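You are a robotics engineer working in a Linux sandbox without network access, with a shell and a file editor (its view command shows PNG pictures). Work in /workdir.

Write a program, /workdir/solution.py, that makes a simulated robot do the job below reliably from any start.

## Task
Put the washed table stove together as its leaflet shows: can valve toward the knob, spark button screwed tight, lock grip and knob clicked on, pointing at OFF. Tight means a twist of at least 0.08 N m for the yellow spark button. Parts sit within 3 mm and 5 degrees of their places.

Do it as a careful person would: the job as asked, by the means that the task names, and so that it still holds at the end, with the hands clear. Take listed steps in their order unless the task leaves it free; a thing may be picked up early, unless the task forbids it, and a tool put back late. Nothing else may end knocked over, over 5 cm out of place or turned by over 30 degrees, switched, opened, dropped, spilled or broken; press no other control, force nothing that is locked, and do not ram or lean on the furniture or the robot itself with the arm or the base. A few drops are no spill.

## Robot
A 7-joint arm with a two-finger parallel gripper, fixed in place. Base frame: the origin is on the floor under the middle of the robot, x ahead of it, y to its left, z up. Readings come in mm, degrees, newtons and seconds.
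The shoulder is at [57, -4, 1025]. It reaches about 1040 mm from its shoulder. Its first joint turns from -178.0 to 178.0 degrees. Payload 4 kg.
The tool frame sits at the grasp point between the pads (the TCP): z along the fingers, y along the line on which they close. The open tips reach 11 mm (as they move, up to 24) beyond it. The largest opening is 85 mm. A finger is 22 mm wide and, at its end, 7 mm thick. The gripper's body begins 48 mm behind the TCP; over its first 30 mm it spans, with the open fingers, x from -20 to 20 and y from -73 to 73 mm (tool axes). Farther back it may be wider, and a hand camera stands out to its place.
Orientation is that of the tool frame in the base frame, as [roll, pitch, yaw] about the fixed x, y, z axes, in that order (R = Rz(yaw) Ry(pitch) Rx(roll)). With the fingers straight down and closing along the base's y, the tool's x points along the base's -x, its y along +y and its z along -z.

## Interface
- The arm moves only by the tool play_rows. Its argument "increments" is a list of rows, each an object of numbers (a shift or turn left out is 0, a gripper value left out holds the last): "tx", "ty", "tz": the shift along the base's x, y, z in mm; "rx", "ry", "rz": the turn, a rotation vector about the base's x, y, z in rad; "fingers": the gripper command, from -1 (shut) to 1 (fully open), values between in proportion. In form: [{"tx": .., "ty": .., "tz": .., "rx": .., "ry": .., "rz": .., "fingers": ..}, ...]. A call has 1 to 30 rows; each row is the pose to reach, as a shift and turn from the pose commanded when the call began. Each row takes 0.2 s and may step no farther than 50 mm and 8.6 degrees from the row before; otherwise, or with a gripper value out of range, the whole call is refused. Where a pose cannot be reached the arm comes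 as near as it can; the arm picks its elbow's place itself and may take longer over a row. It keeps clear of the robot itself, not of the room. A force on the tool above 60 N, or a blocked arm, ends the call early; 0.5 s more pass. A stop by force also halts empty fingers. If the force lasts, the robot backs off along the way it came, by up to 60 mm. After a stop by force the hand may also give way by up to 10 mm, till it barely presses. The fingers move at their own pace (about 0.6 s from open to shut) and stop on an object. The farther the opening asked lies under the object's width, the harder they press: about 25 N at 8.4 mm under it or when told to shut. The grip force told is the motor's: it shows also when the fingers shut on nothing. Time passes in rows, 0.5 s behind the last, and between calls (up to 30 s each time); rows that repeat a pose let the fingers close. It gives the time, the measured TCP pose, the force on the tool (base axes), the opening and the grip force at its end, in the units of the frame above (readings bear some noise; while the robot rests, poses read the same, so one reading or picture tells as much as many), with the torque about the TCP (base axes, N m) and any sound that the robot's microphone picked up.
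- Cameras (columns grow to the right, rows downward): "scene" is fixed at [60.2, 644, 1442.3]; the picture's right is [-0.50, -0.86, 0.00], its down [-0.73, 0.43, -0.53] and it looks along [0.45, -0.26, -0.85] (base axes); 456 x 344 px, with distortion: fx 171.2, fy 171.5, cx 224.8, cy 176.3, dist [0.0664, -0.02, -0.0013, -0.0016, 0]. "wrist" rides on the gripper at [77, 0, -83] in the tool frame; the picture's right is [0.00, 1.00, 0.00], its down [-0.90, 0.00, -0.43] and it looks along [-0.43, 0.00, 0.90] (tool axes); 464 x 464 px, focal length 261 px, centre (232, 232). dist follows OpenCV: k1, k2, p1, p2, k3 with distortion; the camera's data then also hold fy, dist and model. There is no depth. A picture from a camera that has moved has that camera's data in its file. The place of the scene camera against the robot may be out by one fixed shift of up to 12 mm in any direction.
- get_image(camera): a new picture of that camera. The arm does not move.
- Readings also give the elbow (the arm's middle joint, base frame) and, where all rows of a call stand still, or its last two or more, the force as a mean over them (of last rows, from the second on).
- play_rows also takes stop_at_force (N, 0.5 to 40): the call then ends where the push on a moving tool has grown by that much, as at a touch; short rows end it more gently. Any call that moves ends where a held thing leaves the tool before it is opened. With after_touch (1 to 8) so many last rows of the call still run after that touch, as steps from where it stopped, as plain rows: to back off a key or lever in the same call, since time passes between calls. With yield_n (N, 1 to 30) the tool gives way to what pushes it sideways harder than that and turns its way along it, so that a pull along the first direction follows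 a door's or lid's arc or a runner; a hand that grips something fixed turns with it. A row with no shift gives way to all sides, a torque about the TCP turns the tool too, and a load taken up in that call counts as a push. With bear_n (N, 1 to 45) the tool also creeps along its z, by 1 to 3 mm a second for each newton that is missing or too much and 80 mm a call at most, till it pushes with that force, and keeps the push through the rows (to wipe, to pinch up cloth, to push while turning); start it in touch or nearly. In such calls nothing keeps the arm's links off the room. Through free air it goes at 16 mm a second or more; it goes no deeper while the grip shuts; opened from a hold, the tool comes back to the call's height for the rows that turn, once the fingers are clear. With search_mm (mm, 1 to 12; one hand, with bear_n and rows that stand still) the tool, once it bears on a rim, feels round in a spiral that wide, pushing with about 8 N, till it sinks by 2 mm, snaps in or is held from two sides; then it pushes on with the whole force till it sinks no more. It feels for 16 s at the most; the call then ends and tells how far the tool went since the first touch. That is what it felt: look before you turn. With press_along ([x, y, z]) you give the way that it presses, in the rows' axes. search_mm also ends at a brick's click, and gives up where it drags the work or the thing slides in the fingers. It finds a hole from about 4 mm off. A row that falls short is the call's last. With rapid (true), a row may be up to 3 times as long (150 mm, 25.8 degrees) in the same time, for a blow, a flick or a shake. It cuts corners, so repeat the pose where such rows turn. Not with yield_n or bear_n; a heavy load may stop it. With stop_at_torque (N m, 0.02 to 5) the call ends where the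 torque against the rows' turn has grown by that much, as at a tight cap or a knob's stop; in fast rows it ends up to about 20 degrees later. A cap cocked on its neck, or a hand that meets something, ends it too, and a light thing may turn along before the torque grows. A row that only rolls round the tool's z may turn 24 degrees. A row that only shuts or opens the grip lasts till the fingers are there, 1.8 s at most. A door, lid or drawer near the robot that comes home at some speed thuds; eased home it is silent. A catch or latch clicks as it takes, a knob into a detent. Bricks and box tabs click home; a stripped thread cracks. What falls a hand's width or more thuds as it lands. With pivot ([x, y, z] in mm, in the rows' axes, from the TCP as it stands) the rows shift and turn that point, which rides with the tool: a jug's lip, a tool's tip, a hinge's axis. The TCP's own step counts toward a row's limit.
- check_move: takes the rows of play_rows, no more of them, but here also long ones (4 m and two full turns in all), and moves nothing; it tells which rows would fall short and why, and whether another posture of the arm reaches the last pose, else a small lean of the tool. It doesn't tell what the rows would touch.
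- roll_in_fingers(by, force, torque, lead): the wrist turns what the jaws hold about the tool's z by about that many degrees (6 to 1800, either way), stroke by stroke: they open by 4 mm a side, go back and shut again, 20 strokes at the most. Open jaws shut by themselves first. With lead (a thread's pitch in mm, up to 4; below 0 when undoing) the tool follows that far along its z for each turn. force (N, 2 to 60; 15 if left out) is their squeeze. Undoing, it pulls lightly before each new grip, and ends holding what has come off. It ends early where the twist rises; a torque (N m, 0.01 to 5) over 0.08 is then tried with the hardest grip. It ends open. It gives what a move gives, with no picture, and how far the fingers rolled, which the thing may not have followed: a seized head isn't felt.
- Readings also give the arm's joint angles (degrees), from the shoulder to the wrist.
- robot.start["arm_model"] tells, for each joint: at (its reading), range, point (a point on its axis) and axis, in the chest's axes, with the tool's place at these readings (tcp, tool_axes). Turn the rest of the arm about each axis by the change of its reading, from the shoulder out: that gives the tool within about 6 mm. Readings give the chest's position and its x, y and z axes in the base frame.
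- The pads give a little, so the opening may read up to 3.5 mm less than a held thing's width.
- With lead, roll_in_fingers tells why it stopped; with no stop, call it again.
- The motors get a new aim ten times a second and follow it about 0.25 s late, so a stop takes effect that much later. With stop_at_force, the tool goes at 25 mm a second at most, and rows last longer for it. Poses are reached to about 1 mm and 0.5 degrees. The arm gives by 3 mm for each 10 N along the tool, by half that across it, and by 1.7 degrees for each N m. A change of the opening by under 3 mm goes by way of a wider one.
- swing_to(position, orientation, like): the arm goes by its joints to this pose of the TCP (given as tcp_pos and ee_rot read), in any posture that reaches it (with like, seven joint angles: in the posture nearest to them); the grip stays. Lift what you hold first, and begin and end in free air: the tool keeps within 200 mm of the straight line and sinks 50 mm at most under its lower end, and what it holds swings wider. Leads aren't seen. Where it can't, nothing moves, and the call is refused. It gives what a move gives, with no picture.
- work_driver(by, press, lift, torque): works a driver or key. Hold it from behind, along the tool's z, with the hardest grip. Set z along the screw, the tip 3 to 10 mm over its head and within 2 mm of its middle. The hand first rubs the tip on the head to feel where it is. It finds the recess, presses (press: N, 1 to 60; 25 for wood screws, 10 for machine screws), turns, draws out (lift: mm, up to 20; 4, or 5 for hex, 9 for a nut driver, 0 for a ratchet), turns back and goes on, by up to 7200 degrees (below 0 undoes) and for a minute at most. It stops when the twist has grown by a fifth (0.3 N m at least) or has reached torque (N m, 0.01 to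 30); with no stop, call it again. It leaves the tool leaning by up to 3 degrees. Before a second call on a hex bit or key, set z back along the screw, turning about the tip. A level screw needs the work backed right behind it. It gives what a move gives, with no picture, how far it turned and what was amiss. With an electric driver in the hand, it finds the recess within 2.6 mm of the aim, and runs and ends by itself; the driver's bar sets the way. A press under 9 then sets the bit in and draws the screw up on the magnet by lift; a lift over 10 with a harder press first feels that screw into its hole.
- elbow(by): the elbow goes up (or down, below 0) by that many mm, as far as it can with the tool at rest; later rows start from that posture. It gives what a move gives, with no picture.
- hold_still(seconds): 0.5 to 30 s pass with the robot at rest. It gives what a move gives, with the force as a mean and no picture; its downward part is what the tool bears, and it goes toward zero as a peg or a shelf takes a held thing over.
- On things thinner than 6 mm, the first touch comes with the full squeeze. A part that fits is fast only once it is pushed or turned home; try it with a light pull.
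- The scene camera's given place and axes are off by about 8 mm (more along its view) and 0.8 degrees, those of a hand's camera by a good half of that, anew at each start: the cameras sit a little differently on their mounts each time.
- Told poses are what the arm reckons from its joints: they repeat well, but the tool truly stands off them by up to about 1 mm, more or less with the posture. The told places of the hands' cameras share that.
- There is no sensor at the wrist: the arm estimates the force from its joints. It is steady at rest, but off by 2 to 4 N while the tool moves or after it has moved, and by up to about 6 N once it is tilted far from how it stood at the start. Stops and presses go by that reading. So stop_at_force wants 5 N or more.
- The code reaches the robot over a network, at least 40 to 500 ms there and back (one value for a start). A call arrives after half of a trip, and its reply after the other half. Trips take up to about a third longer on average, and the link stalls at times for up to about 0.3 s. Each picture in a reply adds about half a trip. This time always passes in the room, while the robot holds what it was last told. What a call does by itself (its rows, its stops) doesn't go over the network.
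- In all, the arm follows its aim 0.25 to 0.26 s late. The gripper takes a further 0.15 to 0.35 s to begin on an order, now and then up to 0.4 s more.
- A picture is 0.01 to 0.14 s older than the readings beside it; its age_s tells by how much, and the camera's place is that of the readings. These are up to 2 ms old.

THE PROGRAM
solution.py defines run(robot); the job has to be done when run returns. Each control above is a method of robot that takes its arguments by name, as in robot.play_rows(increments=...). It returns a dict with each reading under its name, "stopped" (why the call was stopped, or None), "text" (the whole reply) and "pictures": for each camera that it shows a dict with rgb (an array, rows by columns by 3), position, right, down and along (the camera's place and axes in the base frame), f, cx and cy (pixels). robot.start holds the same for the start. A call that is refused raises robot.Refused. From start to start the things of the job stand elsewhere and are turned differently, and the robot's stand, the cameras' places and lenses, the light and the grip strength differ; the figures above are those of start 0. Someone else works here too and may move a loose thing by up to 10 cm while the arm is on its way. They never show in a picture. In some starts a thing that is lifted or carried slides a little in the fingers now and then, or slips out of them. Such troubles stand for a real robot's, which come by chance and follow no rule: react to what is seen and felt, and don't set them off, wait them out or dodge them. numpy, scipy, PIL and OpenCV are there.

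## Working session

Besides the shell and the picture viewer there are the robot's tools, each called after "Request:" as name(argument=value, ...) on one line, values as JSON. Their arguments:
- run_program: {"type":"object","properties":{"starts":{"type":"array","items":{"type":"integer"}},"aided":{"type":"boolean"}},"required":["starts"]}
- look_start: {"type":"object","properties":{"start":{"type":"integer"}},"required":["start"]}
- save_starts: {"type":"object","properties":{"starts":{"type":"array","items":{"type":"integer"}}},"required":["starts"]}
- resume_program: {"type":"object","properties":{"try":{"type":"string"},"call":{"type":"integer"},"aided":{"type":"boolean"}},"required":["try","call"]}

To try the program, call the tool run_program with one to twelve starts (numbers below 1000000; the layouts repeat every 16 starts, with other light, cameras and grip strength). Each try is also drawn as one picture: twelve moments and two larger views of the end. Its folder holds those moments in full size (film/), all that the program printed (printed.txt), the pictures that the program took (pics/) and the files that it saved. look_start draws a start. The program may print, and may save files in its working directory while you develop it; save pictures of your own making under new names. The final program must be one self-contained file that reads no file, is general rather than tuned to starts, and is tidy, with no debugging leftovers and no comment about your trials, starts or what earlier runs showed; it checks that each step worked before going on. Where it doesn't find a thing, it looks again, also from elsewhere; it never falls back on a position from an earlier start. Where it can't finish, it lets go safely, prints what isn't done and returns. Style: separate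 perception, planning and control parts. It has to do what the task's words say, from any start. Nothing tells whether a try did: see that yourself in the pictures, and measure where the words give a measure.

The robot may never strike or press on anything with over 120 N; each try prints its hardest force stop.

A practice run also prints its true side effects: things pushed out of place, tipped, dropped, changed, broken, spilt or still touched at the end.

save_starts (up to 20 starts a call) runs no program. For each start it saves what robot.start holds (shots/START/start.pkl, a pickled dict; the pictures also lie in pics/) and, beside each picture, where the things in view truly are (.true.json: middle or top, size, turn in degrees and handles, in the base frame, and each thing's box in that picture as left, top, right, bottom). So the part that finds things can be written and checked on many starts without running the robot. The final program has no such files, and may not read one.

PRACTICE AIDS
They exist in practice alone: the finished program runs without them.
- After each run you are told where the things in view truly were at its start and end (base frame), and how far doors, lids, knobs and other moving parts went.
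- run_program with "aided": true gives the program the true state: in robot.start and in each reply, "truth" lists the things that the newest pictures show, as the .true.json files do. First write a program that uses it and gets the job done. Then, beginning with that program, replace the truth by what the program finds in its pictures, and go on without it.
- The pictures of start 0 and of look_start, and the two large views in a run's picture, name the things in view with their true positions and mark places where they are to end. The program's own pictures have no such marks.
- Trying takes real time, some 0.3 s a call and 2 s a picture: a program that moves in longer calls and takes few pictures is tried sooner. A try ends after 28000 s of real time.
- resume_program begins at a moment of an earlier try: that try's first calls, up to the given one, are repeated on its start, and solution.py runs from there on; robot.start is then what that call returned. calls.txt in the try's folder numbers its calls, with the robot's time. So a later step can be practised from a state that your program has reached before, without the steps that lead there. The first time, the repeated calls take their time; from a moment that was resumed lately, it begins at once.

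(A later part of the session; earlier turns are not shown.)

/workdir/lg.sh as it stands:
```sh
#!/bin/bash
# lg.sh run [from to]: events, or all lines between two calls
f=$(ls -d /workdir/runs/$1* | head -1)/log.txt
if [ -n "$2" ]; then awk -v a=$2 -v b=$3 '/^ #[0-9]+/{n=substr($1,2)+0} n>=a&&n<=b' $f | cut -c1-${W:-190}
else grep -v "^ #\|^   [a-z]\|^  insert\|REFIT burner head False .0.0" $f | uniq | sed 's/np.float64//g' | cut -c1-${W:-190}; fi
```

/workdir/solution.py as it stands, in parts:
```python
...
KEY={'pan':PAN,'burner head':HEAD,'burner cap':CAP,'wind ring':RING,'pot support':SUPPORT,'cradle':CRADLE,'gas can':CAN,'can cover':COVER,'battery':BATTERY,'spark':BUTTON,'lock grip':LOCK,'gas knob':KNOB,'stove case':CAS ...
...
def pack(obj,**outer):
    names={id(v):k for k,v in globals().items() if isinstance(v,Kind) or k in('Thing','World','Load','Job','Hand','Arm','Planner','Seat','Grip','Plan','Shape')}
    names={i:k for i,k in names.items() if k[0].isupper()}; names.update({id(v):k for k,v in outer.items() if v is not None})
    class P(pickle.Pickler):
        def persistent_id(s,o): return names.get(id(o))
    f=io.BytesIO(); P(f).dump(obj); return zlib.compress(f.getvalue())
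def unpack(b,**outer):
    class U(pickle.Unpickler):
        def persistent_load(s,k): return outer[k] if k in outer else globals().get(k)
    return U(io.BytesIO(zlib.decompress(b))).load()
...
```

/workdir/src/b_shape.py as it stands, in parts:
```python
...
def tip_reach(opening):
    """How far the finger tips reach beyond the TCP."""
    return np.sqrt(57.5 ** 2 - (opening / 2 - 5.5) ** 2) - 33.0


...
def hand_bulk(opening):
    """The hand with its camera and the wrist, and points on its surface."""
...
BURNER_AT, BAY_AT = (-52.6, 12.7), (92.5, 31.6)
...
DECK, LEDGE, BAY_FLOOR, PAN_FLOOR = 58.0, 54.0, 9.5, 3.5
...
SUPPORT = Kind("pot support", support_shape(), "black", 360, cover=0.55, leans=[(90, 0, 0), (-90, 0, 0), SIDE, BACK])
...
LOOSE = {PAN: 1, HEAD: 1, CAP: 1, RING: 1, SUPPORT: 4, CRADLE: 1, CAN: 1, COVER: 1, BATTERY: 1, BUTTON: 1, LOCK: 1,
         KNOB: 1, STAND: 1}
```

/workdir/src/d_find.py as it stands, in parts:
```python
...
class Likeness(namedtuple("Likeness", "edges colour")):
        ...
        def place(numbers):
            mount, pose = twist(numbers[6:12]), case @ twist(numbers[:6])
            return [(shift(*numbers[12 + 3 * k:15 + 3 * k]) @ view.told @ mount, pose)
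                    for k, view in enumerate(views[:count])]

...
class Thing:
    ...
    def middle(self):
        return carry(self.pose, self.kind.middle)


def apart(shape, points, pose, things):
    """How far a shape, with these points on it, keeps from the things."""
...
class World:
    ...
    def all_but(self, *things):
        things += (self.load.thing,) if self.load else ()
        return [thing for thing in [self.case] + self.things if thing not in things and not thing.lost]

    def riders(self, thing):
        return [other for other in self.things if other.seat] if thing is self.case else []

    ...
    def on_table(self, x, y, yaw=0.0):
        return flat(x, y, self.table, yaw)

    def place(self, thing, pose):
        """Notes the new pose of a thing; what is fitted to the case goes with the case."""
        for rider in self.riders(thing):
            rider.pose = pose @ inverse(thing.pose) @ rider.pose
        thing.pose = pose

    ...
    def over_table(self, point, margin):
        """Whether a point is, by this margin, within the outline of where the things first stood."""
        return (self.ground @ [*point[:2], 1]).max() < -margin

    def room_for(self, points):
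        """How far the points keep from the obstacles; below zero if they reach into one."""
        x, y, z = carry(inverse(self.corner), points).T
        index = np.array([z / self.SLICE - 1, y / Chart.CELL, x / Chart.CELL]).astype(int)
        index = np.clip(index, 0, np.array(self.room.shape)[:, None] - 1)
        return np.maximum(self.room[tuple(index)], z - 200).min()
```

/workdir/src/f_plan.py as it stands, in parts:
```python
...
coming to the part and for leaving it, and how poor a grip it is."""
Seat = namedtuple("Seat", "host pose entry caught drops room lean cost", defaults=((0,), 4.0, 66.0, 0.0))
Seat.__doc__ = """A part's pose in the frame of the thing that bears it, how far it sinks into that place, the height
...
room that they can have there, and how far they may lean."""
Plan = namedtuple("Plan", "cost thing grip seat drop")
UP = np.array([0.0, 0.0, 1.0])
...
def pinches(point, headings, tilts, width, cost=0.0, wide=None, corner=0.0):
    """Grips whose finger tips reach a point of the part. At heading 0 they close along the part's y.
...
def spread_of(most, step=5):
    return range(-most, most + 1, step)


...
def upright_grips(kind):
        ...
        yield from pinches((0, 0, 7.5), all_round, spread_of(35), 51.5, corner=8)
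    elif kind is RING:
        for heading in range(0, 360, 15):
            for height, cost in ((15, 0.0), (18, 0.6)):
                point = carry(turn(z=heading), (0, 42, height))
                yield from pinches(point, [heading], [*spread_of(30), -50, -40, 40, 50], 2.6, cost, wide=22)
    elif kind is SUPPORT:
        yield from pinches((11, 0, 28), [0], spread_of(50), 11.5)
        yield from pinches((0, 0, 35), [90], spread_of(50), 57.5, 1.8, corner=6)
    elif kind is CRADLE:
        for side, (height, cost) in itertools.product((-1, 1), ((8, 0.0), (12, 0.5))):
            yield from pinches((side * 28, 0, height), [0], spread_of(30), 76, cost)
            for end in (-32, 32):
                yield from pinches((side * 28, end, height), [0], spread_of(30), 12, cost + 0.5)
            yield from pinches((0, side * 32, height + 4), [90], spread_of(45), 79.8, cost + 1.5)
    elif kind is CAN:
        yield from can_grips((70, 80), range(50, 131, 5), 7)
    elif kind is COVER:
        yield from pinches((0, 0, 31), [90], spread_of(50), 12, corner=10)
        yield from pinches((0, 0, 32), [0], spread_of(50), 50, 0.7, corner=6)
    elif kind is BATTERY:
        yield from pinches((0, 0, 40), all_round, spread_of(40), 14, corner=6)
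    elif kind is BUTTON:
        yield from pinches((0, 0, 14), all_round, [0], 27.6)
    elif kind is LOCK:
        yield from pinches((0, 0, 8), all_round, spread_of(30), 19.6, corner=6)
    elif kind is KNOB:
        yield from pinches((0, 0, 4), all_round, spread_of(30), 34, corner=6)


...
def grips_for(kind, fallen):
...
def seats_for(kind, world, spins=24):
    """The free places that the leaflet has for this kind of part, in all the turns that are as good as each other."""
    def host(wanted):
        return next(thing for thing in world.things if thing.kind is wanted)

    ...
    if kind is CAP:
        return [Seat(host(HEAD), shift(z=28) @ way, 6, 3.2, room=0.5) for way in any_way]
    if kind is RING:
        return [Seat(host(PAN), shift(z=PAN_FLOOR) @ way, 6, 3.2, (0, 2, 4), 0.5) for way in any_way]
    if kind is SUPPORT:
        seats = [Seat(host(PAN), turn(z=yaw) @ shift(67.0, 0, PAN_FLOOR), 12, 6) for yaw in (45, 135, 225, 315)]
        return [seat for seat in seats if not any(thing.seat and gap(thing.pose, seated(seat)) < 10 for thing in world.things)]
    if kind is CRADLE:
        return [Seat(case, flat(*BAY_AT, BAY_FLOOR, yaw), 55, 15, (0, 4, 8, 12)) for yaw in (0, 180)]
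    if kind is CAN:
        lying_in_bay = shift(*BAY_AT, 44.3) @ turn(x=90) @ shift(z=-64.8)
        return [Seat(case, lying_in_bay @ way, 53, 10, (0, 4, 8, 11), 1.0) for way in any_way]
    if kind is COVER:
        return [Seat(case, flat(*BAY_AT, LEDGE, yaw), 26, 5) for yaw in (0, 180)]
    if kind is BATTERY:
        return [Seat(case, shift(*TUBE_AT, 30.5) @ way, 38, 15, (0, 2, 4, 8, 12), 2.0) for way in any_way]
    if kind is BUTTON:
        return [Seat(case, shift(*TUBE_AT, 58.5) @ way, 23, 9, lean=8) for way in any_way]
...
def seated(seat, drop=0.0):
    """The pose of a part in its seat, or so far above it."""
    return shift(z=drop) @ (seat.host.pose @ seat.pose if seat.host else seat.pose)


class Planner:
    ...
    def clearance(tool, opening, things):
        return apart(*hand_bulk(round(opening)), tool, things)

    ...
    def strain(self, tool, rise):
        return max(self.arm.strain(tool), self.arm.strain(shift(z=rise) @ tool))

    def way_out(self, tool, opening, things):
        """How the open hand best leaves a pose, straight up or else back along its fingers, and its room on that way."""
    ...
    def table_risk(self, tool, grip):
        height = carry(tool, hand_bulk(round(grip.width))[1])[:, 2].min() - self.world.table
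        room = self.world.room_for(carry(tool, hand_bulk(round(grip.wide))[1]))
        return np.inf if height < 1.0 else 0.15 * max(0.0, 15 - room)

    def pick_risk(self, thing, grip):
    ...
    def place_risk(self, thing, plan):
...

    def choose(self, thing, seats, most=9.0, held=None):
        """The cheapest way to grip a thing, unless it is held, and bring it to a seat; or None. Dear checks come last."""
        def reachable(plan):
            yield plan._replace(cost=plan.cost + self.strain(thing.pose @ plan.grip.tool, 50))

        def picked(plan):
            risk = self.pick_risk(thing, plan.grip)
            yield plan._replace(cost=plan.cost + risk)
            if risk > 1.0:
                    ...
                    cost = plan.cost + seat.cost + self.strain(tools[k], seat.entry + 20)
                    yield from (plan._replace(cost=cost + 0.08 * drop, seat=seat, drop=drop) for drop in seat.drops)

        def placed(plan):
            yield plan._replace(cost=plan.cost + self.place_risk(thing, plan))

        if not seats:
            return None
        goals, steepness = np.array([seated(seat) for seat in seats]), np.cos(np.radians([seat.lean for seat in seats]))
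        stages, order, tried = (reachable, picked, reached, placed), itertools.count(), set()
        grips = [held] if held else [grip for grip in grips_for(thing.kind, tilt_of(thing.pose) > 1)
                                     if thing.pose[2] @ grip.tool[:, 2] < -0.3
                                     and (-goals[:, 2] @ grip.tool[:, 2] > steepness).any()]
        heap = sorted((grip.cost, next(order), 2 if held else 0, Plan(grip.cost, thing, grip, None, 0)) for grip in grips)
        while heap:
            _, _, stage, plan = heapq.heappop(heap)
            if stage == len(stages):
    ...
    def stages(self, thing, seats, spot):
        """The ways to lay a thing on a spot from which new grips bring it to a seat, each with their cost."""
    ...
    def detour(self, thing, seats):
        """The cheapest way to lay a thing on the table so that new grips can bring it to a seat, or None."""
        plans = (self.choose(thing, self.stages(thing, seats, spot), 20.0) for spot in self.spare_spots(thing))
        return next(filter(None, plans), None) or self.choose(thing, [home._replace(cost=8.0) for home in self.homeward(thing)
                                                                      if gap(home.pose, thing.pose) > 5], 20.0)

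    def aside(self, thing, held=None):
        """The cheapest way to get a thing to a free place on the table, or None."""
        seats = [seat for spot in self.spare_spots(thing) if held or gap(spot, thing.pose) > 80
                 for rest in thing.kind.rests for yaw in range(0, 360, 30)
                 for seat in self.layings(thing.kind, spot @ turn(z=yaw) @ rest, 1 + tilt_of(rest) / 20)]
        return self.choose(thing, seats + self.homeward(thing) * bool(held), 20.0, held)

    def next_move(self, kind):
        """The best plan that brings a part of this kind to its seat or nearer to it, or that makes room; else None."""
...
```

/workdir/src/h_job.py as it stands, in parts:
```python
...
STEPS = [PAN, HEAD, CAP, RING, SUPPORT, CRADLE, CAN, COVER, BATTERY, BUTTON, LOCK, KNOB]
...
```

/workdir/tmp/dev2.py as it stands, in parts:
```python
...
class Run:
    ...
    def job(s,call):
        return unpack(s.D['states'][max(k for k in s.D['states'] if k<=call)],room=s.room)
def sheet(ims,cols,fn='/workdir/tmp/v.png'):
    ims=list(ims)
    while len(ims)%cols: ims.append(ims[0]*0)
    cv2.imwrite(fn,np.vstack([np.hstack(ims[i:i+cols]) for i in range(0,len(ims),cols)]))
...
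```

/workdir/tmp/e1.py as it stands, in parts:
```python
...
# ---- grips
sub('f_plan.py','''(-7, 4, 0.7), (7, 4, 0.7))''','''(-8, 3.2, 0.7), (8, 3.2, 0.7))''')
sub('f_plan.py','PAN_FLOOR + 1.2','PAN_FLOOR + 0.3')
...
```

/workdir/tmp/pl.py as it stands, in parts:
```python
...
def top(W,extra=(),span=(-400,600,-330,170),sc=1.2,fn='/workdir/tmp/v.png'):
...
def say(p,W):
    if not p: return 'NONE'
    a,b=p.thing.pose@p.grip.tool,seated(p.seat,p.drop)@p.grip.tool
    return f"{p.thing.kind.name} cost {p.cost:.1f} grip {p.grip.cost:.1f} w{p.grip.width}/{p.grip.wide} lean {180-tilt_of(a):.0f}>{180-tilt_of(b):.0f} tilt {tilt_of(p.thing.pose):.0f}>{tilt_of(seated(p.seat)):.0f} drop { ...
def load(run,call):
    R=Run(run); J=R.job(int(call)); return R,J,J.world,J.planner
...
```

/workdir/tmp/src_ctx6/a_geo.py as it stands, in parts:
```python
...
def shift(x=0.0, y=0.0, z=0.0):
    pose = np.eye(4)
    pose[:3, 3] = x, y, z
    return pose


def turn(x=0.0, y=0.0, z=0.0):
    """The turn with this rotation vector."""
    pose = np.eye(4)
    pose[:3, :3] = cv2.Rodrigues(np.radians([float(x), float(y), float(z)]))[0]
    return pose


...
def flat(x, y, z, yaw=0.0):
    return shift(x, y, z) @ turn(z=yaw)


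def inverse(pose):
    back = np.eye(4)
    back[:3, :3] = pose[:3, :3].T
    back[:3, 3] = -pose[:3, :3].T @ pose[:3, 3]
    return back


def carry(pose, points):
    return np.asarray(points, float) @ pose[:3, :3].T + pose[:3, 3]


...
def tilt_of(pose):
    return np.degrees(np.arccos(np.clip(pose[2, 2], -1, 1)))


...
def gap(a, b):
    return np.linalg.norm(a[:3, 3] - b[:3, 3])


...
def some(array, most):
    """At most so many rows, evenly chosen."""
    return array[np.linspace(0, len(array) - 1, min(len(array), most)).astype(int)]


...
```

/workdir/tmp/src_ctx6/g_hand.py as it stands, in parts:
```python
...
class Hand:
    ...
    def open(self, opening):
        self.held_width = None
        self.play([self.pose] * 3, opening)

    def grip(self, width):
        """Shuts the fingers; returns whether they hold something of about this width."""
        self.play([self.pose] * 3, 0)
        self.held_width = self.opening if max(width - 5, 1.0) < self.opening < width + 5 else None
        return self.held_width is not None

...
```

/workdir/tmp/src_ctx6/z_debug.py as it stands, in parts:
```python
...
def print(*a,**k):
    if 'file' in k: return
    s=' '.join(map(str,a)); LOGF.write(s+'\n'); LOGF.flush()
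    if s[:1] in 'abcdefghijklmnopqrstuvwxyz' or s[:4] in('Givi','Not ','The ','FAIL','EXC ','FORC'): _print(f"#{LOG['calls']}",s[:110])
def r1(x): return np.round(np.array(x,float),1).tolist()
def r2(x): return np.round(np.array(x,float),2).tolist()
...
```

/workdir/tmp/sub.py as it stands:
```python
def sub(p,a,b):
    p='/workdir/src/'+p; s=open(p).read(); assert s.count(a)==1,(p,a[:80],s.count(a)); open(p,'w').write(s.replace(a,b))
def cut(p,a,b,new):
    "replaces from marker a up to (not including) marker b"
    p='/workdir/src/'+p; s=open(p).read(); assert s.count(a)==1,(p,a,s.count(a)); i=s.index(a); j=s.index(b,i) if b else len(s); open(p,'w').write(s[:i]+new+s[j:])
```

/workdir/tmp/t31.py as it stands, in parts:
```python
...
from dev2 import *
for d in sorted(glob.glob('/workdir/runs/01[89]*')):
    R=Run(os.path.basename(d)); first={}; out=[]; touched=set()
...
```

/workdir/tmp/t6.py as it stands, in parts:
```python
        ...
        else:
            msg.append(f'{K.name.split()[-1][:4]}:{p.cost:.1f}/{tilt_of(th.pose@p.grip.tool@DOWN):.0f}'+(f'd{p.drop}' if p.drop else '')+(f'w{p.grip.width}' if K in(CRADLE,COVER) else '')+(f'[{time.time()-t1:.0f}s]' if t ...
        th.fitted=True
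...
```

View /workdir/tmp/v.png

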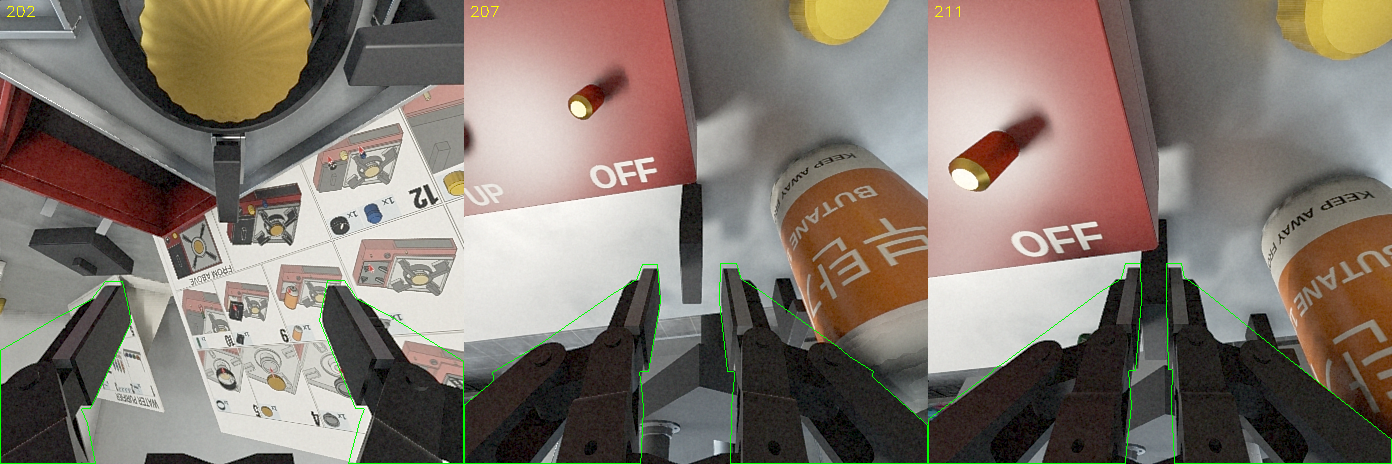

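```bash
cd /workdir/tmp && cat > mc.py <<'E'
# mc.py mode seed seconds : planner Monte-Carlo. mode: plain | move | stove | fall
from pl import *
mode,seed,secs=sys.argv[1],int(sys.argv[2]),float(sys.argv[3]); only=[KEY[k] for k in sys.argv[4:]]
rng=np.random.default_rng(seed); runs=[os.path.basename(d) for d in sorted(glob.glob('/workdir/runs/01[89]*'))]
RS={r:Run(r) for r in runs}
def fresh(r):
    J=RS[r].job(min(RS[r].D['states'])); return J
def seat_it(W,kind):
    for th in W.things:
        if th.kind is kind and not th.seat:
            s=seats_for(kind,W)[0]; th.seat,th.pose,th.lost=s,seated(s),False; return
def solve(J,kind,log):
    W,P=J.world,J.planner
    for k in range(5):
        p=P.next_move(kind); log.append(say(p,W))
        if not p: return False
        p.thing.pose=seated(p.seat)
        if p.seat.host: p.thing.seat=p.seat; return True
    return False
def free(W,th,pose,m=3):
    pts=carry(pose,th.kind.skin)
    return apart(th.kind.shape,th.kind.skin,pose,W.all_but(th,*W.riders(th)))>m and W.room_for(pts)>-10 and all(W.over_table(p,-25) for p in some(carry(pose,th.kind.corners),12))
t0=time.time(); n=0; res=Counter()
if mode=='plain':
    seen=set()
    for r in runs[seed::2]:
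        J=fresh(r); W=J.world
        if any(t.lost for t in W.things): continue
        out=[]
        for kind in STEPS:
            while any(t.kind is kind and not t.seat for t in W.things):
                log=[]; ok=solve(J,kind,log); out.append(kind.name[-4:]+':'+'+'.join(l.split('cost ')[-1][:3] for l in log))
                if not ok: seat_it(W,kind)
        print(r[-2:],' '.join(out),flush=True)
    sys.exit()
while time.time()-t0<secs:
    r=runs[rng.integers(len(runs))]; J=fresh(r); W=J.world
    if any(t.lost for t in W.things): continue
    kind=(only or STEPS)[rng.integers(len(only or STEPS))]
    for k in STEPS[:STEPS.index(kind)]:
        for _ in range(LOOSE[k]): seat_it(W,k)
    if kind is SUPPORT:
        for _ in range(rng.integers(4)): seat_it(W,kind)
    th=next(t for t in W.things if t.kind is kind and not t.seat); a=rng.uniform(0,7); d=rng.uniform(40,100); mv=shift(d*np.cos(a),d*np.sin(a))
    if mode=='move':
        pose=mv@th.pose
        if not free(W,th,pose): continue
        th.pose=pose
    elif mode=='stove':
        pose=mv@W.case.pose
        if not free(W,W.case,pose): continue
        W.place(W.case,pose)
    else:
        s=rng.uniform(0,1); at=th.middle*s+(1-s)*seated(seats_for(kind,W)[0])[:3,3]+rng.normal(0,25,3)
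        pose=W.on_table(*at[:2],rng.uniform(0,360))@kind.rests[rng.integers(len(kind.rests))]
        if not free(W,th,pose,0.5): continue
        th.pose=pose
    if kind is SUPPORT:
        for t in W.things:
            if t.kind is SUPPORT and not t.seat and t is not th: t.lost=True
    state=pack(J,room=W.room); log=[]; t1=time.time(); ok=solve(J,kind,log); n+=1; res[kind.name,ok,len(log)]+=1
    if not ok or len(log)>2 or time.time()-t1>60:
        fn=f'mc/{mode}{seed}_{n}.pkl'; pickle.dump((r,state),open(fn,'wb'))
        print('OK ' if ok else 'BAD',fn,r[-2:],kind.name,f'{time.time()-t1:.0f}s',' | '.join(l.replace(kind.name,'')[:100] for l in log),flush=True)
print(n,sorted(res.items()))
E
mkdir -p mc; export OMP_NUM_THREADS=1; (timeout 560 python mc.py plain 0 0 > a.txt 2>&1 &  timeout 560 python mc.py plain 1 0 > b.txt 2>&1; wait); cat a.txt b.txt
```

```text
16  pan:0.8 head:5.4  cap:0.1 ring:0.4 port:0.4 port:2.5 port:3.7 port:7.5 adle:1.4  can:2.6 over:0.4 tery:0.8 tton:0.0 grip:0.0 knob:4.5
22  pan:0.5 head:0.0  cap:0.0 ring:0.3 port:0.0 port:0.1 port:0.6 port:2.8 adle:0.7  can:1.5 over:0.0 tery:0.0 tton:0.2 grip:0.0 knob:0.5
27  pan:0.8 head:0.0  cap:0.0 ring:0.3 port:0.3 port:0.3 port:0.0 port:0.1 adle:0.7  can:0.9 over:0.2 tery:2.7 tton:0.9 grip:0.0 knob:0.0
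29  pan:1.4 head:2.2  cap:0.1 ring:0.4 port:0.4 port:1.3 port:0.1 port:2.0 adle:1.7  can:0.9 over:2.6 tery:1.6 tton:2.9 grip:0.0 knob:0.0
32  pan:0.8 head:0.9  cap:0.1 ring:0.4 port:0.4 port:0.8 port:3.7 port:3.8 adle:1.4  can:0.9 over:0.4 tery:0.0 tton:0.0 grip:0.0 knob:0.6
34  pan:0.5 head:0.0  cap:0.0 ring:0.3 port:0.3 port:0.0 port:0.0 port:0.4 adle:0.7  can:1.1 over:0.1 tery:0.0 tton:0.1 grip:0.0 knob:0.1
36  pan:0.5 head:0.0  cap:0.0 ring:0.3 port:0.2 port:0.3 port:0.0 port:0.9 adle:1.2  can:0.9 over:0.2 tery:0.0 tton:0.0 grip:0.1 knob:0.0
39  pan:0.8 head:0.1  cap:0.0 ring:0.3 port:0.1 port:0.1 port:0.0 port:5.2 adle:0.7  can:1.0 over:0.8 tery:0.0 tton:0.0 grip:0.0 knob:0.4
41  pan:0.5 head:0.0  cap:0.0 ring:0.3 port:0.1 port:0.0 port:0.0 port:0.1 adle:0.7  can:1.2 over:0.0 tery:0.0 tton:0.4 grip:0.1 knob:0.0
46  pan:0.7 head:0.0  cap:0.0 ring:0.3 port:0.2 port:0.1 port:0.0 port:0.0 adle:0.7  can:1.1 over:0.0 tery:0.0 tton:0.1 grip:0.0 knob:0.0
17  pan:0.8 head:6.0  cap:0.0 ring:0.3 port:0.3 port:0.4 port:0.0 port:0.0 adle:0.7  can:1.5 over:0.6 tery:0.6 tton:0.0 grip:1.5 knob:1.2
23  pan:0.8 head:0.1  cap:0.0 ring:0.3 port:0.2 port:0.2 port:2.6 port:5.8 adle:0.7  can:1.3 over:0.8 tery:0.0 tton:0.0 grip:0.0 knob:0.5
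26  pan:0.0 head:0.0  cap:0.0 ring:0.3 port:0.1 port:0.0 port:0.0 port:4.7 adle:0.7  can:2.4 over:0.0 tery:0.8 tton:0.0 grip:0.0 knob:0.1
28  pan:0.7 head:0.0  cap:0.0 ring:0.3 port:0.4 port:0.2 port:0.0 port:0.2 adle:0.7  can:0.9 over:0.8 tery:0.0 tton:1.3 grip:0.0 knob:0.0
31  pan:0.5 head:3.6  cap:0.0 ring:0.3 port:0.1 port:0.1 port:0.0 port:0.0 adle:0.7  can:0.9 over:0.0 tery:0.0 tton:1.8 grip:0.0 knob:0.0
33  pan:0.8 head:1.6  cap:0.0 ring:0.3 port:0.3 port:0.3 port:0.0 port:0.0 adle:0.7  can:1.0 over:0.1 tery:0.7 tton:0.0 grip:0.5 knob:1.8
35  pan:2.2 head:0.1  cap:0.1 ring:0.3 port:0.4 port:0.6 port:0.1 port:0.0 adle:1.3  can:0.9 over:0.3 tery:0.0 tton:0.0 grip:0.0 knob:0.0
37  pan:0.5 head:1.1  cap:0.0 ring:0.3 port:0.2 port:0.4 port:0.0 port:0.4 adle:0.9  can:1.3 over:4.1+0.2 tery:0.0 tton:0.0 grip:0.0 knob:0.0
40  pan:0.1 head:0.0  cap:0.0 ring:0.3 port:0.1 port:0.0 port:0.0 port:2.6 adle:0.7  can:1.8 over:0.1 tery:0.0 tton:0.1 grip:0.0 knob:0.2
44  pan:0.7 head:0.0  cap:0.0 ring:0.3 port:0.4 port:0.2 port:0.0 port:0.2 adle:0.7  can:0.9 over:0.8 tery:0.0 tton:1.3 grip:0.0 knob:0.0
47  pan:0.5 head:3.7  cap:0.0 ring:0.3 port:0.1 port:0.1 port:0.0 port:0.0 adle:0.7  can:0.9 over:0.0 tery:0.0 tton:1.8 grip:0.0 knob:0.0
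```

```bash
cd /workdir/tmp && cat > t34.py <<'E'
from pl import *
ims=[]
for r in ('018_start16','018_start17','018_start23','018_start26','019_start39','019_start32','019_start47'):
    R=Run(r); J=R.job(min(R.D['states'])); W,P=J.world,J.planner
    for kind in STEPS:
        while any(t.kind is kind and not t.seat for t in W.things):
            p=P.next_move(kind)
            if p.cost>3.5:
                a=p.thing.pose@p.grip.tool
                print(r[-2:],say(p,W),'| strain',r1(P.strain(a,50)),'table',r1(P.table_risk(a,p.grip)),'self',r1(P.clearance(a,p.grip.wide,[p.thing])),'others',r1(P.clearance(a,p.grip.wide,W.all_but(p.thing))),'place',r1(P.place_risk(p.thing,p)))
                x,y,_=carry(inverse(W.case.pose),p.thing.middle).astype(int)
                ims.append(top(W,[(hand_bulk(round(p.grip.wide))[0],a,(0,160,0))],span=(x-160,x+160,y-160,y+160),sc=1.0,fn=None))
            p.thing.pose=seated(p.seat); p.thing.seat=p.seat if p.seat.host else None
sheet(ims[:12],4)
E
OMP_NUM_THREADS=1 timeout 500 python t34.py
```

```text
16 burner head cost 5.4 grip 0.8 w53.5/71.5 lean 23>50 tilt 50>0 drop 0  [-366.1, -171.7, 18.3]>[-52.6, 12.7, 74.8] | strain 0.0 table 4.5 self 4.8 others 20.8 place 0.1
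16 pot support cost 3.7 grip 2.0 w57.5/75.5 lean 20>20 tilt 0>0 drop 0  [132.2, -166.1, 24.0]>[-100.0, -34.7, 85.5] | strain 0.0 table 0.0 self 9.0 others 5.9 place 1.5
16 pot support cost 7.5 grip 3.1 w57.5/75.5 lean 45>45 tilt 0>0 drop 0  [195.8, -242.2, 24.0]>[-5.2, -34.7, 85.5] | strain 0.1 table 4.0 self 9.0 others 6.5 place 0.1
16 gas knob cost 4.5 grip 0.0 w34/52 lean 5>5 tilt 0>0 drop 0  [278.9, -264.4, 9.2]>[120.1, -72.0, 67.8] | strain 0.0 table 4.5 self 7.9 others 50.0 place 0.0
17 burner head cost 6.0 grip 0.8 w53.5/71.5 lean 10>60 tilt 50>0 drop 0  [-380.4, -131.5, 18.3]>[-52.6, 12.7, 74.8] | strain 0.7 table 4.5 self 4.5 others 30.2 place 0.1
23 pot support cost 5.8 grip 0.0 w11.5/29.5 lean 5>5 tilt 0>0 drop 0  [217.4, -204.8, 24.0]>[-5.2, -34.7, 85.5] | strain 0.3 table 4.0 self 9.0 others 2.9 place 0.0
26 pot support cost 4.7 grip 0.0 w11.5/29.5 lean 0>0 tilt 0>0 drop 0  [168.6, -234.5, 24.0]>[-5.2, -34.7, 85.5] | strain 1.2 table 3.4 self 9.0 others 41.6 place 0.0
39 pot support cost 5.2 grip 0.0 w11.5/29.5 lean 5>5 tilt 0>0 drop 0  [218.0, -204.6, 24.0]>[-5.2, -34.7, 85.5] | strain 0.3 table 3.4 self 9.0 others 2.9 place 0.0
32 pot support cost 3.7 grip 2.0 w57.5/75.5 lean 20>20 tilt 0>0 drop 0  [131.9, -166.5, 24.0]>[-100.0, -34.7, 85.5] | strain 0.0 table 0.0 self 9.0 others 6.2 place 1.5
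32 pot support cost 3.8 grip 3.1 w57.5/75.5 lean 45>45 tilt 0>0 drop 0  [196.1, -241.7, 24.0]>[-5.2, -34.7, 85.5] | strain 0.1 table 0.4 self 9.0 others 7.2 place 0.1
47 burner head cost 3.7 grip 0.8 w53.5/61.5 lean 30>35 tilt 50>0 drop 0  [-367.3, -89.9, 18.3]>[-52.6, 12.7, 74.8] | strain 0.1 table 1.8 self 3.5 others 30.6 place 0.1
```

View /workdir/tmp/v.png

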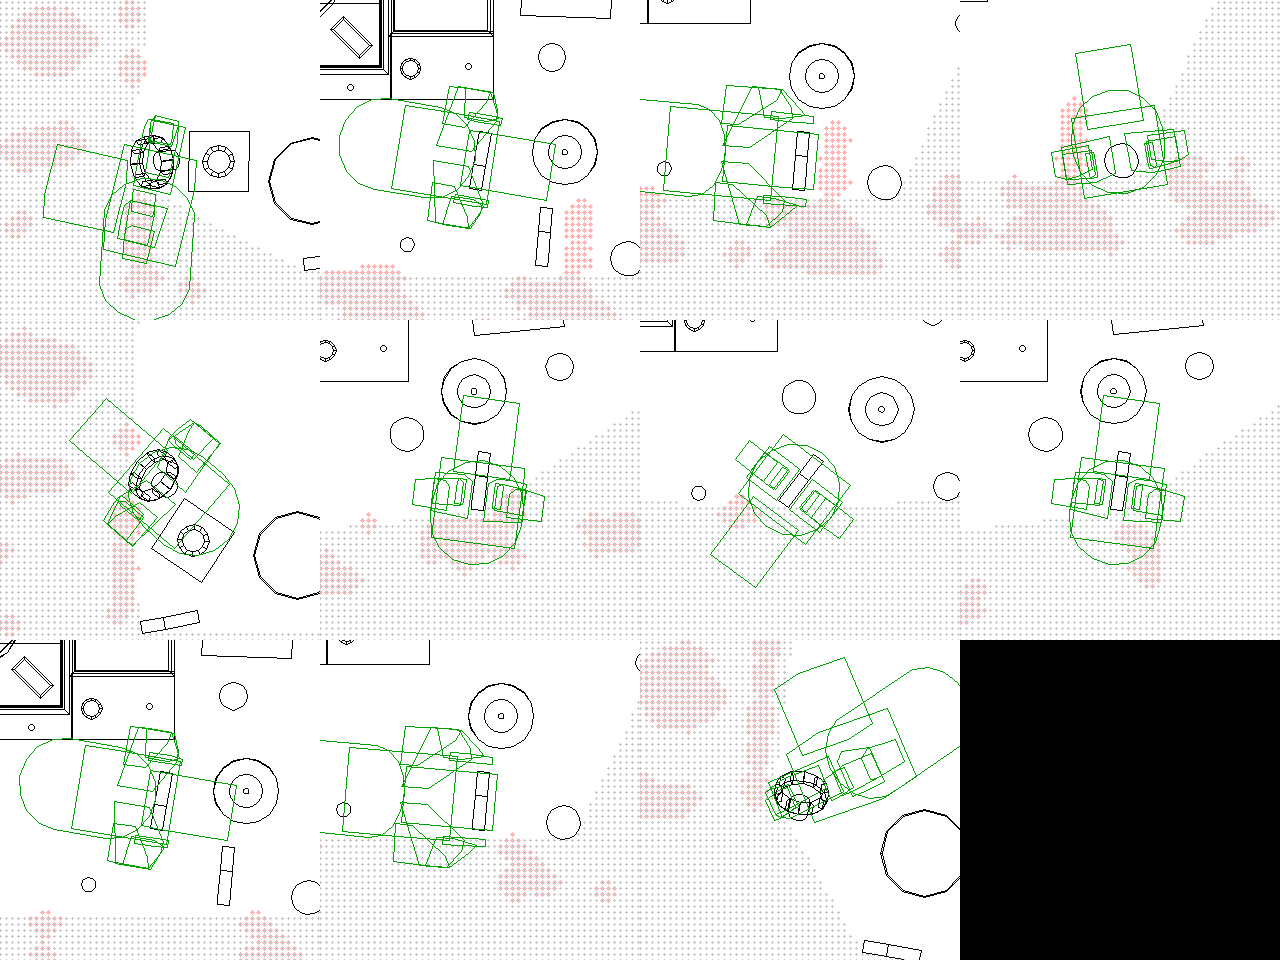

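```bash
cd /workdir/tmp && cat > e3.py <<'E'
from sub import *
sub('f_plan.py','''        yield from pinches((0, 0, 35), [90], spread_of(50), 57.5, 1.8, corner=6)
''','''        for height, cost in ((30, 1.8), (35, 2.1)):
            yield from pinches((0, 0, height), [90], spread_of(50), 57.5, cost, corner=6)
''')
sub('f_plan.py','def choose(self, thing, seats, most=9.0, held=None):','def choose(self, thing, seats, most=20.0, held=None):')
sub('f_plan.py','self.stages(thing, seats, spot), 20.0)','self.stages(thing, seats, spot))')
sub('f_plan.py','''if gap(home.pose, thing.pose) > 5], 20.0)''','''if gap(home.pose, thing.pose) > 5])''')
sub('f_plan.py','''* bool(held), 20.0, held)''','''* bool(held), held=held)''')
E
python e3.py; export OMP_NUM_THREADS=1; (timeout 570 python mc.py move 0 480 > a.txt 2>&1 &  timeout 570 python mc.py stove 1 480 > b.txt 2>&1; wait); cat a.txt b.txt
```

```text
80 [(('battery', True, 1), 10), (('burner cap', True, 1), 7), (('burner head', True, 1), 7), (('can cover', True, 1), 4), (('can cover', True, 2), 1), (('can cradle', True, 1), 2), (('gas can', True, 1), 11), (('gas knob', True, 1), 8), (('lock grip', True, 1), 5), (('pot support', True, 1), 6), (('spark button', True, 1), 8), (('wind ring', True, 1), 11)]
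BAD mc/stove1_52.pkl 35 can cradle 273s can cover cost 1.3 grip 0.2 w12/30 lean 20>20 tilt 0>0 drop 0 TO TABLE [437.5, 17.7, 22.5]>[60.0, -2 | gas can cost 1.0 grip 0.0 w65/85 lean 50>50 tilt 0>0 drop 0 TO TABLE [312.9, -161.5, 64.8]>[-150.0,  | NONE
82 [(('battery', True, 1), 11), (('burner cap', True, 1), 2), (('burner head', True, 1), 8), (('can cover', True, 1), 6), (('can cradle', False, 3), 1), (('can cradle', True, 1), 5), (('drip pan', True, 1), 2), (('gas can', True, 1), 5), (('gas knob', True, 1), 12), (('lock grip', True, 1), 10), (('pot support', True, 1), 9), (('spark button', True, 1), 9), (('wind ring', True, 1), 2)]
```

```bash
cd /workdir/tmp && cat > mw.py <<'E'
# mw.py file kind : why a Monte-Carlo case has no plan
from pl import *
r,state=pickle.load(open(sys.argv[1],'rb')); J=unpack(state,room=Run(r).room); W,P=J.world,J.planner
kind=KEY[sys.argv[2]]; th=next(t for t in W.things if t.kind is kind and not t.seat and not t.lost); seats=seats_for(kind,W)
print('dist',np.linalg.norm(th.middle[:2]-J.arm.shoulder[:2]),'seat dist',np.linalg.norm(seated(seats[0])[:2,3]-J.arm.shoulder[:2]),'pose in stove',r2(inverse(W.case.pose)@th.pose)[:3])
G=[g for g in grips_for(kind,tilt_of(th.pose)>1) if th.pose[2]@g.tool[:,2]<-0.3]; print('grips',len(G))
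ok=[(g,P.strain(th.pose@g.tool,50)) for g in G]; ok=[(g,s) for g,s in ok if s<np.inf]; print('reach',len(ok))
rows=[]
for g,s in ok:
  for g in (g,g._replace(wide=min(g.width+8,85))):
    t=th.pose@g.tool; rows.append((g,s,P.table_risk(t,g),P.clearance(t,g.wide,[th]),P.clearance(t,g.wide,W.all_but(th)),P.way_out(t,g.wide,W.all_but())[1],P.pick_risk(th,g)))
print('table',sum(r[2]<np.inf for r in rows),'self',sum(r[3]>=.2 for r in rows),'others',sum(r[4]>=.5 for r in rows),'way',sum(r[5]>0 for r in rows),'all',sum(r[6]<np.inf for r in rows))
rows.sort(key=lambda r:(r[0].cost+r[1]+r[6],-min(r[3:6])))
for g,*x in rows[:int(os.environ.get('N',6))]: print(g.width,g.wide,round(g.cost,1),'strain,table,self,others,way,risk',r1(x),'lean',round(180-tilt_of(th.pose@g.tool)),'upright lean',round(180-tilt_of(g.tool)),r1(carry(g.tool,(0,0,tip_reach(g.width)))))
if os.environ.get('PLACE'):
    out=[]
    for g in grips_for(kind,False):
        for s in seats:
            st=P.strain(seated(s)@g.tool,s.entry+20)
            if st<np.inf:
                for drop in s.drops:
                    t=seated(s,drop)@g.tool; out.append((round(P.place_risk(th,Plan(0,th,g,s,drop)),1),-round(P.clearance(t,g.loose,W.all_but(th)),1),round(st,1),g.width,drop,round(180-tilt_of(t))))
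    print(len(out),sorted(out)[:12])
g=rows[0][0] if rows else G[0]; top(W,[(hand_bulk(round(g.wide))[0],th.pose@g.tool,(0,160,0))],span=(-400,600,-330,260),sc=0.8)
E
export OMP_NUM_THREADS=1; (timeout 570 python mc.py fall 2 400 > a.txt 2>&1 &  PLACE=1 timeout 300 python mw.py mc/stove1_52.pkl cradle > b.txt 2>&1; wait); cat a.txt b.txt
```

```text
OK  mc/fall2_1.pkl 41 battery 213s  cost 8.5 grip 1.5 w14/32 lean 50>40 tilt 180>90 drop 0 TO TABLE [175.3, -134.1, 24.8]>[330.0, -125. |  cost 4.4 grip 1.5 w14/32 lean 40>50 tilt 90>0 drop 12  [330.0, -125.0, 7.0]>[62.0, -74.1, 55.2]
OK  mc/fall2_10.pkl 28 battery 100s  cost 6.4 grip 1.5 w14/32 lean 50>40 tilt 180>90 drop 0 TO TABLE [244.6, -98.6, 24.8]>[-120.0, -225. |  cost 2.4 grip 1.5 w14/32 lean 60>30 tilt 90>0 drop 8  [-120.0, -225.0, 7.0]>[62.0, -74.1, 55.2]
OK  mc/fall2_11.pkl 44 battery 103s  cost 6.2 grip 1.5 w14/32 lean 50>40 tilt 180>90 drop 0 TO TABLE [235.4, -129.9, 24.8]>[-120.0, -225 |  cost 2.2 grip 1.5 w14/32 lean 60>30 tilt 90>0 drop 8  [-120.0, -225.0, 7.0]>[62.0, -74.1, 55.2]
11 [(('battery', True, 1), 1), (('battery', True, 2), 3), (('burner cap', True, 1), 1), (('can cover', True, 1), 1), (('can cradle', True, 1), 1), (('gas can', True, 1), 1), (('gas knob', True, 1), 1), (('spark button', True, 2), 1), (('wind ring', True, 1), 1)]
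dist 720.7273450058651 seat dist 770.1111652413646 pose in stove [[1.0, -0.02, 0.0, 305.7], [0.02, 1.0, 0.0, -21.82], [0.0, 0.0, 1.0, 0.0]]
grips 464
reach 188
table 376 self 376 others 324 way 328 all 324
76 85 0.1 strain,table,self,others,way,risk [0.4, 0.0, 4.5, 10.3, 4.5, 0.0] lean 10 upright lean 10 [-28.0, 0.0, 8.0]
76 85 0.1 strain,table,self,others,way,risk [0.4, 0.0, 4.5, 28.9, 4.5, 0.0] lean 10 upright lean 10 [-28.0, 0.0, 8.0]
76 84 0.1 strain,table,self,others,way,risk [0.4, 0.0, 4.0, 10.3, 4.0, 0.0] lean 10 upright lean 10 [-28.0, 0.0, 8.0]
76 84 0.1 strain,table,self,others,way,risk [0.4, 0.0, 4.0, 29.9, 4.0, 0.0] lean 10 upright lean 10 [-28.0, 0.0, 8.0]
76 85 0.1 strain,table,self,others,way,risk [0.4, 0.0, 4.5, 10.4, 4.5, 0.0] lean 15 upright lean 15 [-28.0, 0.0, 8.0]
76 84 0.1 strain,table,self,others,way,risk [0.4, 0.0, 4.0, 10.4, 4.0, 0.0] lean 15 upright lean 15 [-28.0, 0.0, 8.0]
224 [(np.float64(inf), np.float64(5.8), 0.8, 79.8, 12, 5), (np.float64(inf), np.float64(5.8), 0.8, 79.8, 12, 5), (inf, np.float64(6.0), 0.0, 79.8, 12, 10), (inf, np.float64(6.0), 0.0, 79.8, 12, 10), (inf, np.float64(6.6), 0.0, 79.8, 12, 15), (inf, np.float64(6.6), 0.0, 79.8, 12, 15), (inf, np.float64(6.9), 0.0, 79.8, 4, 20), (inf, np.float64(6.9), 0.0, 79.8, 4, 20), (inf, np.float64(6.9), 0.0, 79.8, 8, 20), (inf, np.float64(6.9), 0.0, 79.8, 8, 20), (np.float64(inf), np.float64(7.0), 0.1, 79.8, 4, 20), (np.float64(inf), np.float64(7.0), 0.1, 79.8, 4, 20)]
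```

```bash
cd /workdir/tmp && cat > e4.py <<'E'
from sub import *
cut('f_plan.py','Seat = namedtuple','Plan = namedtuple','''Seat = namedtuple("Seat", "host pose entry caught drops room lean cost slant", defaults=((0,), 4.0, 66.0, 0.0, np.eye(4)))
Seat.__doc__ = """A part's pose in the frame of the thing that bears it, how far it sinks into that place, the height
under which it is caught in it, the heights from which it may be let go where the fingers cannot follow it, the most
room that they can have there, how far they may lean, how poor a choice it is, and how it is tilted on the way in."""
''')
sub('f_plan.py','''        return [Seat(case, flat(*BAY_AT, BAY_FLOOR, yaw), 55, 15, (0, 4, 8, 12)) for yaw in (0, 180)]
''','''        level = [Seat(case, flat(*BAY_AT, BAY_FLOOR, yaw), 55, 15, (0, 4, 8, 12)) for yaw in (0, 180)]
        return level + [seat._replace(entry=66, drops=(14, 18), cost=3.0, slant=turn(x=tilt))
                        for seat, tilt in zip(level, (10, -10))]
''')
sub('f_plan.py','''    return shift(z=drop) @ (seat.host.pose @ seat.pose if seat.host else seat.pose)
''','''    pose = seat.host.pose @ seat.pose if seat.host else seat.pose
    return shift(z=drop) @ pose @ seat.slant if drop else pose
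''')
sub('f_plan.py','''np.array([seated(seat) for seat in seats]), np.cos''','''np.array([seated(seat, seat.drops[0]) for seat in seats]), np.cos''')
sub('f_plan.py','''all_round, [0], 27.6)''','''all_round, spread_of(30, 10), 27.6, corner=6)''')
E
python e4.py; cat > mp.py <<'E'
from pl import *
r,state=pickle.load(open(sys.argv[1],'rb')); J=unpack(state,room=Run(r).room); W,P=J.world,J.planner
t=time.time(); print(say(P.next_move(KEY[sys.argv[2]]),W),round(time.time()-t))
E
export OMP_NUM_THREADS=1; timeout 400 python mp.py mc/stove1_52.pkl cradle; cd ..; W=170 ./lg.sh 019_start35 690 725 | grep -v " pic$" | head -50
```

```text
can cradle cost 9.4 grip 0.5 w76/85 lean 0>10 tilt 0>0 drop 18  [305.7, -21.8, 13.6]>[92.5, 31.6, 23.2] 191
   held n=70 0.36/0.36 [0.0, -0.0, 0.0] 0.0deg over seat [-0.5, -0.5, 6.0] err [-10.6, -11.7, -35.4] tilt 0.4/26
 #691 play_5 t=1529 z=843.4 F=[-0.2  0.6 -1.5] w=16.8/17.0 q3=16 q7=-4  
 #692 play_15 t=1532 z=833.6 F=[-1.7 -0.8  0.5] w=16.8/16.8 q3=16 q7=-4 stopped in row 11: the force on the tool changed by as much as was ask 
   held n=70 0.35/0.35 [-0.0, -0.0, -0.0] 0.0deg over seat [-0.1, -0.8, 6.0] err [-10.2, -12.0, -35.4] tilt 0.4/27
 #694 play_5 t=1534 z=842.7 F=[ 0.6 -2.  -0.2] w=16.8/16.9 q3=16 q7=-4  
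 #695 play_15 t=1537 z=833.2 F=[-2.2 -1.1  0.9] w=16.8/17.0 q3=16 q7=-4 stopped in row 12: the force on the tool changed by as much as was ask 
   held n=70 0.37/0.37 [-0.0, -0.0, -0.0] 0.0deg over seat [-0.7, 1.1, 5.5] err [-10.8, -12.0, -34.9] tilt 0.2/26
 #697 play_5 t=1539 z=843.4 F=[-2.8 -1.2  0.7] w=16.8/17.4 q3=16 q7=-4  
 #698 play_15 t=1542 z=833.0 F=[-1.6  0.3  0.7] w=16.8/17.5 q3=16 q7=-4 stopped in row 12: the force on the tool changed by as much as was ask 
   held n=70 0.32/0.32 [0.0, -0.0, 0.0] 0.0deg over seat [1.8, 2.4, 5.6] err [-10.3, -12.8, -34.8] tilt 0.2/26
 #700 play_6 t=1544 z=843.4 F=[-0.8 -0.9  0.8] w=16.8/17.0 q3=15 q7=-4  
 #701 play_15 t=1547 z=833.5 F=[-3.  -1.4  0.4] w=16.8/16.9 q3=15 q7=-4 stopped in row 11: the force on the tool changed by as much as was ask 
   held n=70 0.37/0.37 [-0.0, -0.0, -0.0] 0.0deg over seat [-0.7, -1.6, 6.2] err [-9.8, -12.7, -35.3] tilt 0.2/26
 #703 play_5 t=1549 z=843.0 F=[-1.  -0.4 -0.3] w=16.8/17.2 q3=15 q7=-4  
 #704 play_15 t=1552 z=833.3 F=[-2.5 -0.3  0.5] w=16.8/17.0 q3=15 q7=-4 stopped in row 12: the force on the tool changed by as much as was ask 
   held n=70 0.32/0.33 [0.0, -0.0, 0.0] 0.0deg over seat [2.0, 0.4, 5.8] err [-10.1, -12.7, -34.7] tilt 0.1/27
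 #706 play_5 t=1554 z=843.5 F=[-2.2 -0.7  0.8] w=16.8/16.8 q3=15 q7=-5  
 #707 play_15 t=1557 z=833.4 F=[-0.6 -0.3  0.2] w=16.8/16.6 q3=14 q7=-4 stopped in row 12: the force on the tool changed by as much as was ask 
   held n=70 0.36/0.36 [-0.0, -0.0, -0.0] 0.0deg over seat [-1.5, -0.1, 5.7] err [-10.6, -12.2, -34.8] tilt 0.1/27
 #709 play_5 t=1559 z=842.8 F=[-0.9  0.6 -0.6] w=16.4/16.8 q3=14 q7=-5  
 #710 play_15 t=1563 z=832.9 F=[-1.5 -0.9 -0.7] w=16.4/16.8 q3=14 q7=-5 stopped in row 13: the force on the tool changed by as much as was ask 
   held n=70 0.35/0.36 [0.0, -0.0, 0.0] 0.0deg over seat [0.5, 2.3, 5.3] err [-10.6, -11.9, -35.1] tilt 0.1/26
 #712 play_5 t=1565 z=843.6 F=[-2.4 -0.9 -0.7] w=16.4/16.7 q3=14 q7=-5  
 #713 play_15 t=1568 z=833.5 F=[-2.3 -1.7  0.2] w=16.4/16.9 q3=14 q7=-4 stopped in row 11: the force on the tool changed by as much as was ask 
   held n=70 0.38/0.38 [0.0, -0.0, 0.0] 0.0deg over seat [-0.1, -1.6, 6.0] err [-10.2, -12.7, -35.4] tilt 0.1/26
 #715 play_5 t=1570 z=843.5 F=[-1.6 -1.1  0.3] w=16.4/16.5 q3=14 q7=-4  
 #716 play_15 t=1573 z=833.7 F=[-1.   0.6  1. ] w=16.4/16.3 q3=14 q7=-5 stopped in row 12: the force on the tool changed by as much as was ask 
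   held n=70 0.36/0.36 [-0.0, -0.0, -0.0] 0.0deg over seat [1.4, -1.2, 6.4] err [-10.7, -12.3, -35.0] tilt 0.6/26
 #718 play_5 t=1575 z=843.0 F=[-0.2 -0.2 -0.7] w=16.4/17.3 q3=14 q7=-5  
 #719 play_15 t=1578 z=833.3 F=[-2.9  0.2  1.4] w=16.4/16.5 q3=13 q7=-6 stopped in row 12: the force on the tool changed by as much as was ask 
   held n=70 0.38/0.38 [0.0, -0.0, 0.0] 0.0deg over seat [-2.0, 1.6, 5.6] err [-10.1, -12.5, -34.8] tilt 0.1/27
  INSERT lock grip False 38 calls
lock grip: it does not go in
  LET_GO #720
 #721 play_4 t=1580 z=848.5 F=[-1.9 -0.8 -0.2] w=16.4/16.4 q3=13 q7=-6  
 #722 play_3 t=1581 z=893.0 F=[-1.4 -0.9  1.2] w=16.4/16.4 q3=13 q7=-6  
 #723 play_20 t=1586 z=793.4 F=[-2.1 -0.3  0. ] w=16.4/16.1 q3=-6 q7=103  
   held n=70 0.33/0.34 [-0.0, -0.0, -0.0] 0.0deg over seat [251.4, -285.9, -33.9] err [12.3, -12.1, -35.3] tilt 0.1/27
 #725 play_2 t=1587 z=781.1 F=[-0.9 -1.9 -0.6] w=16.4/17.0 q3=-6 q7=103  
```

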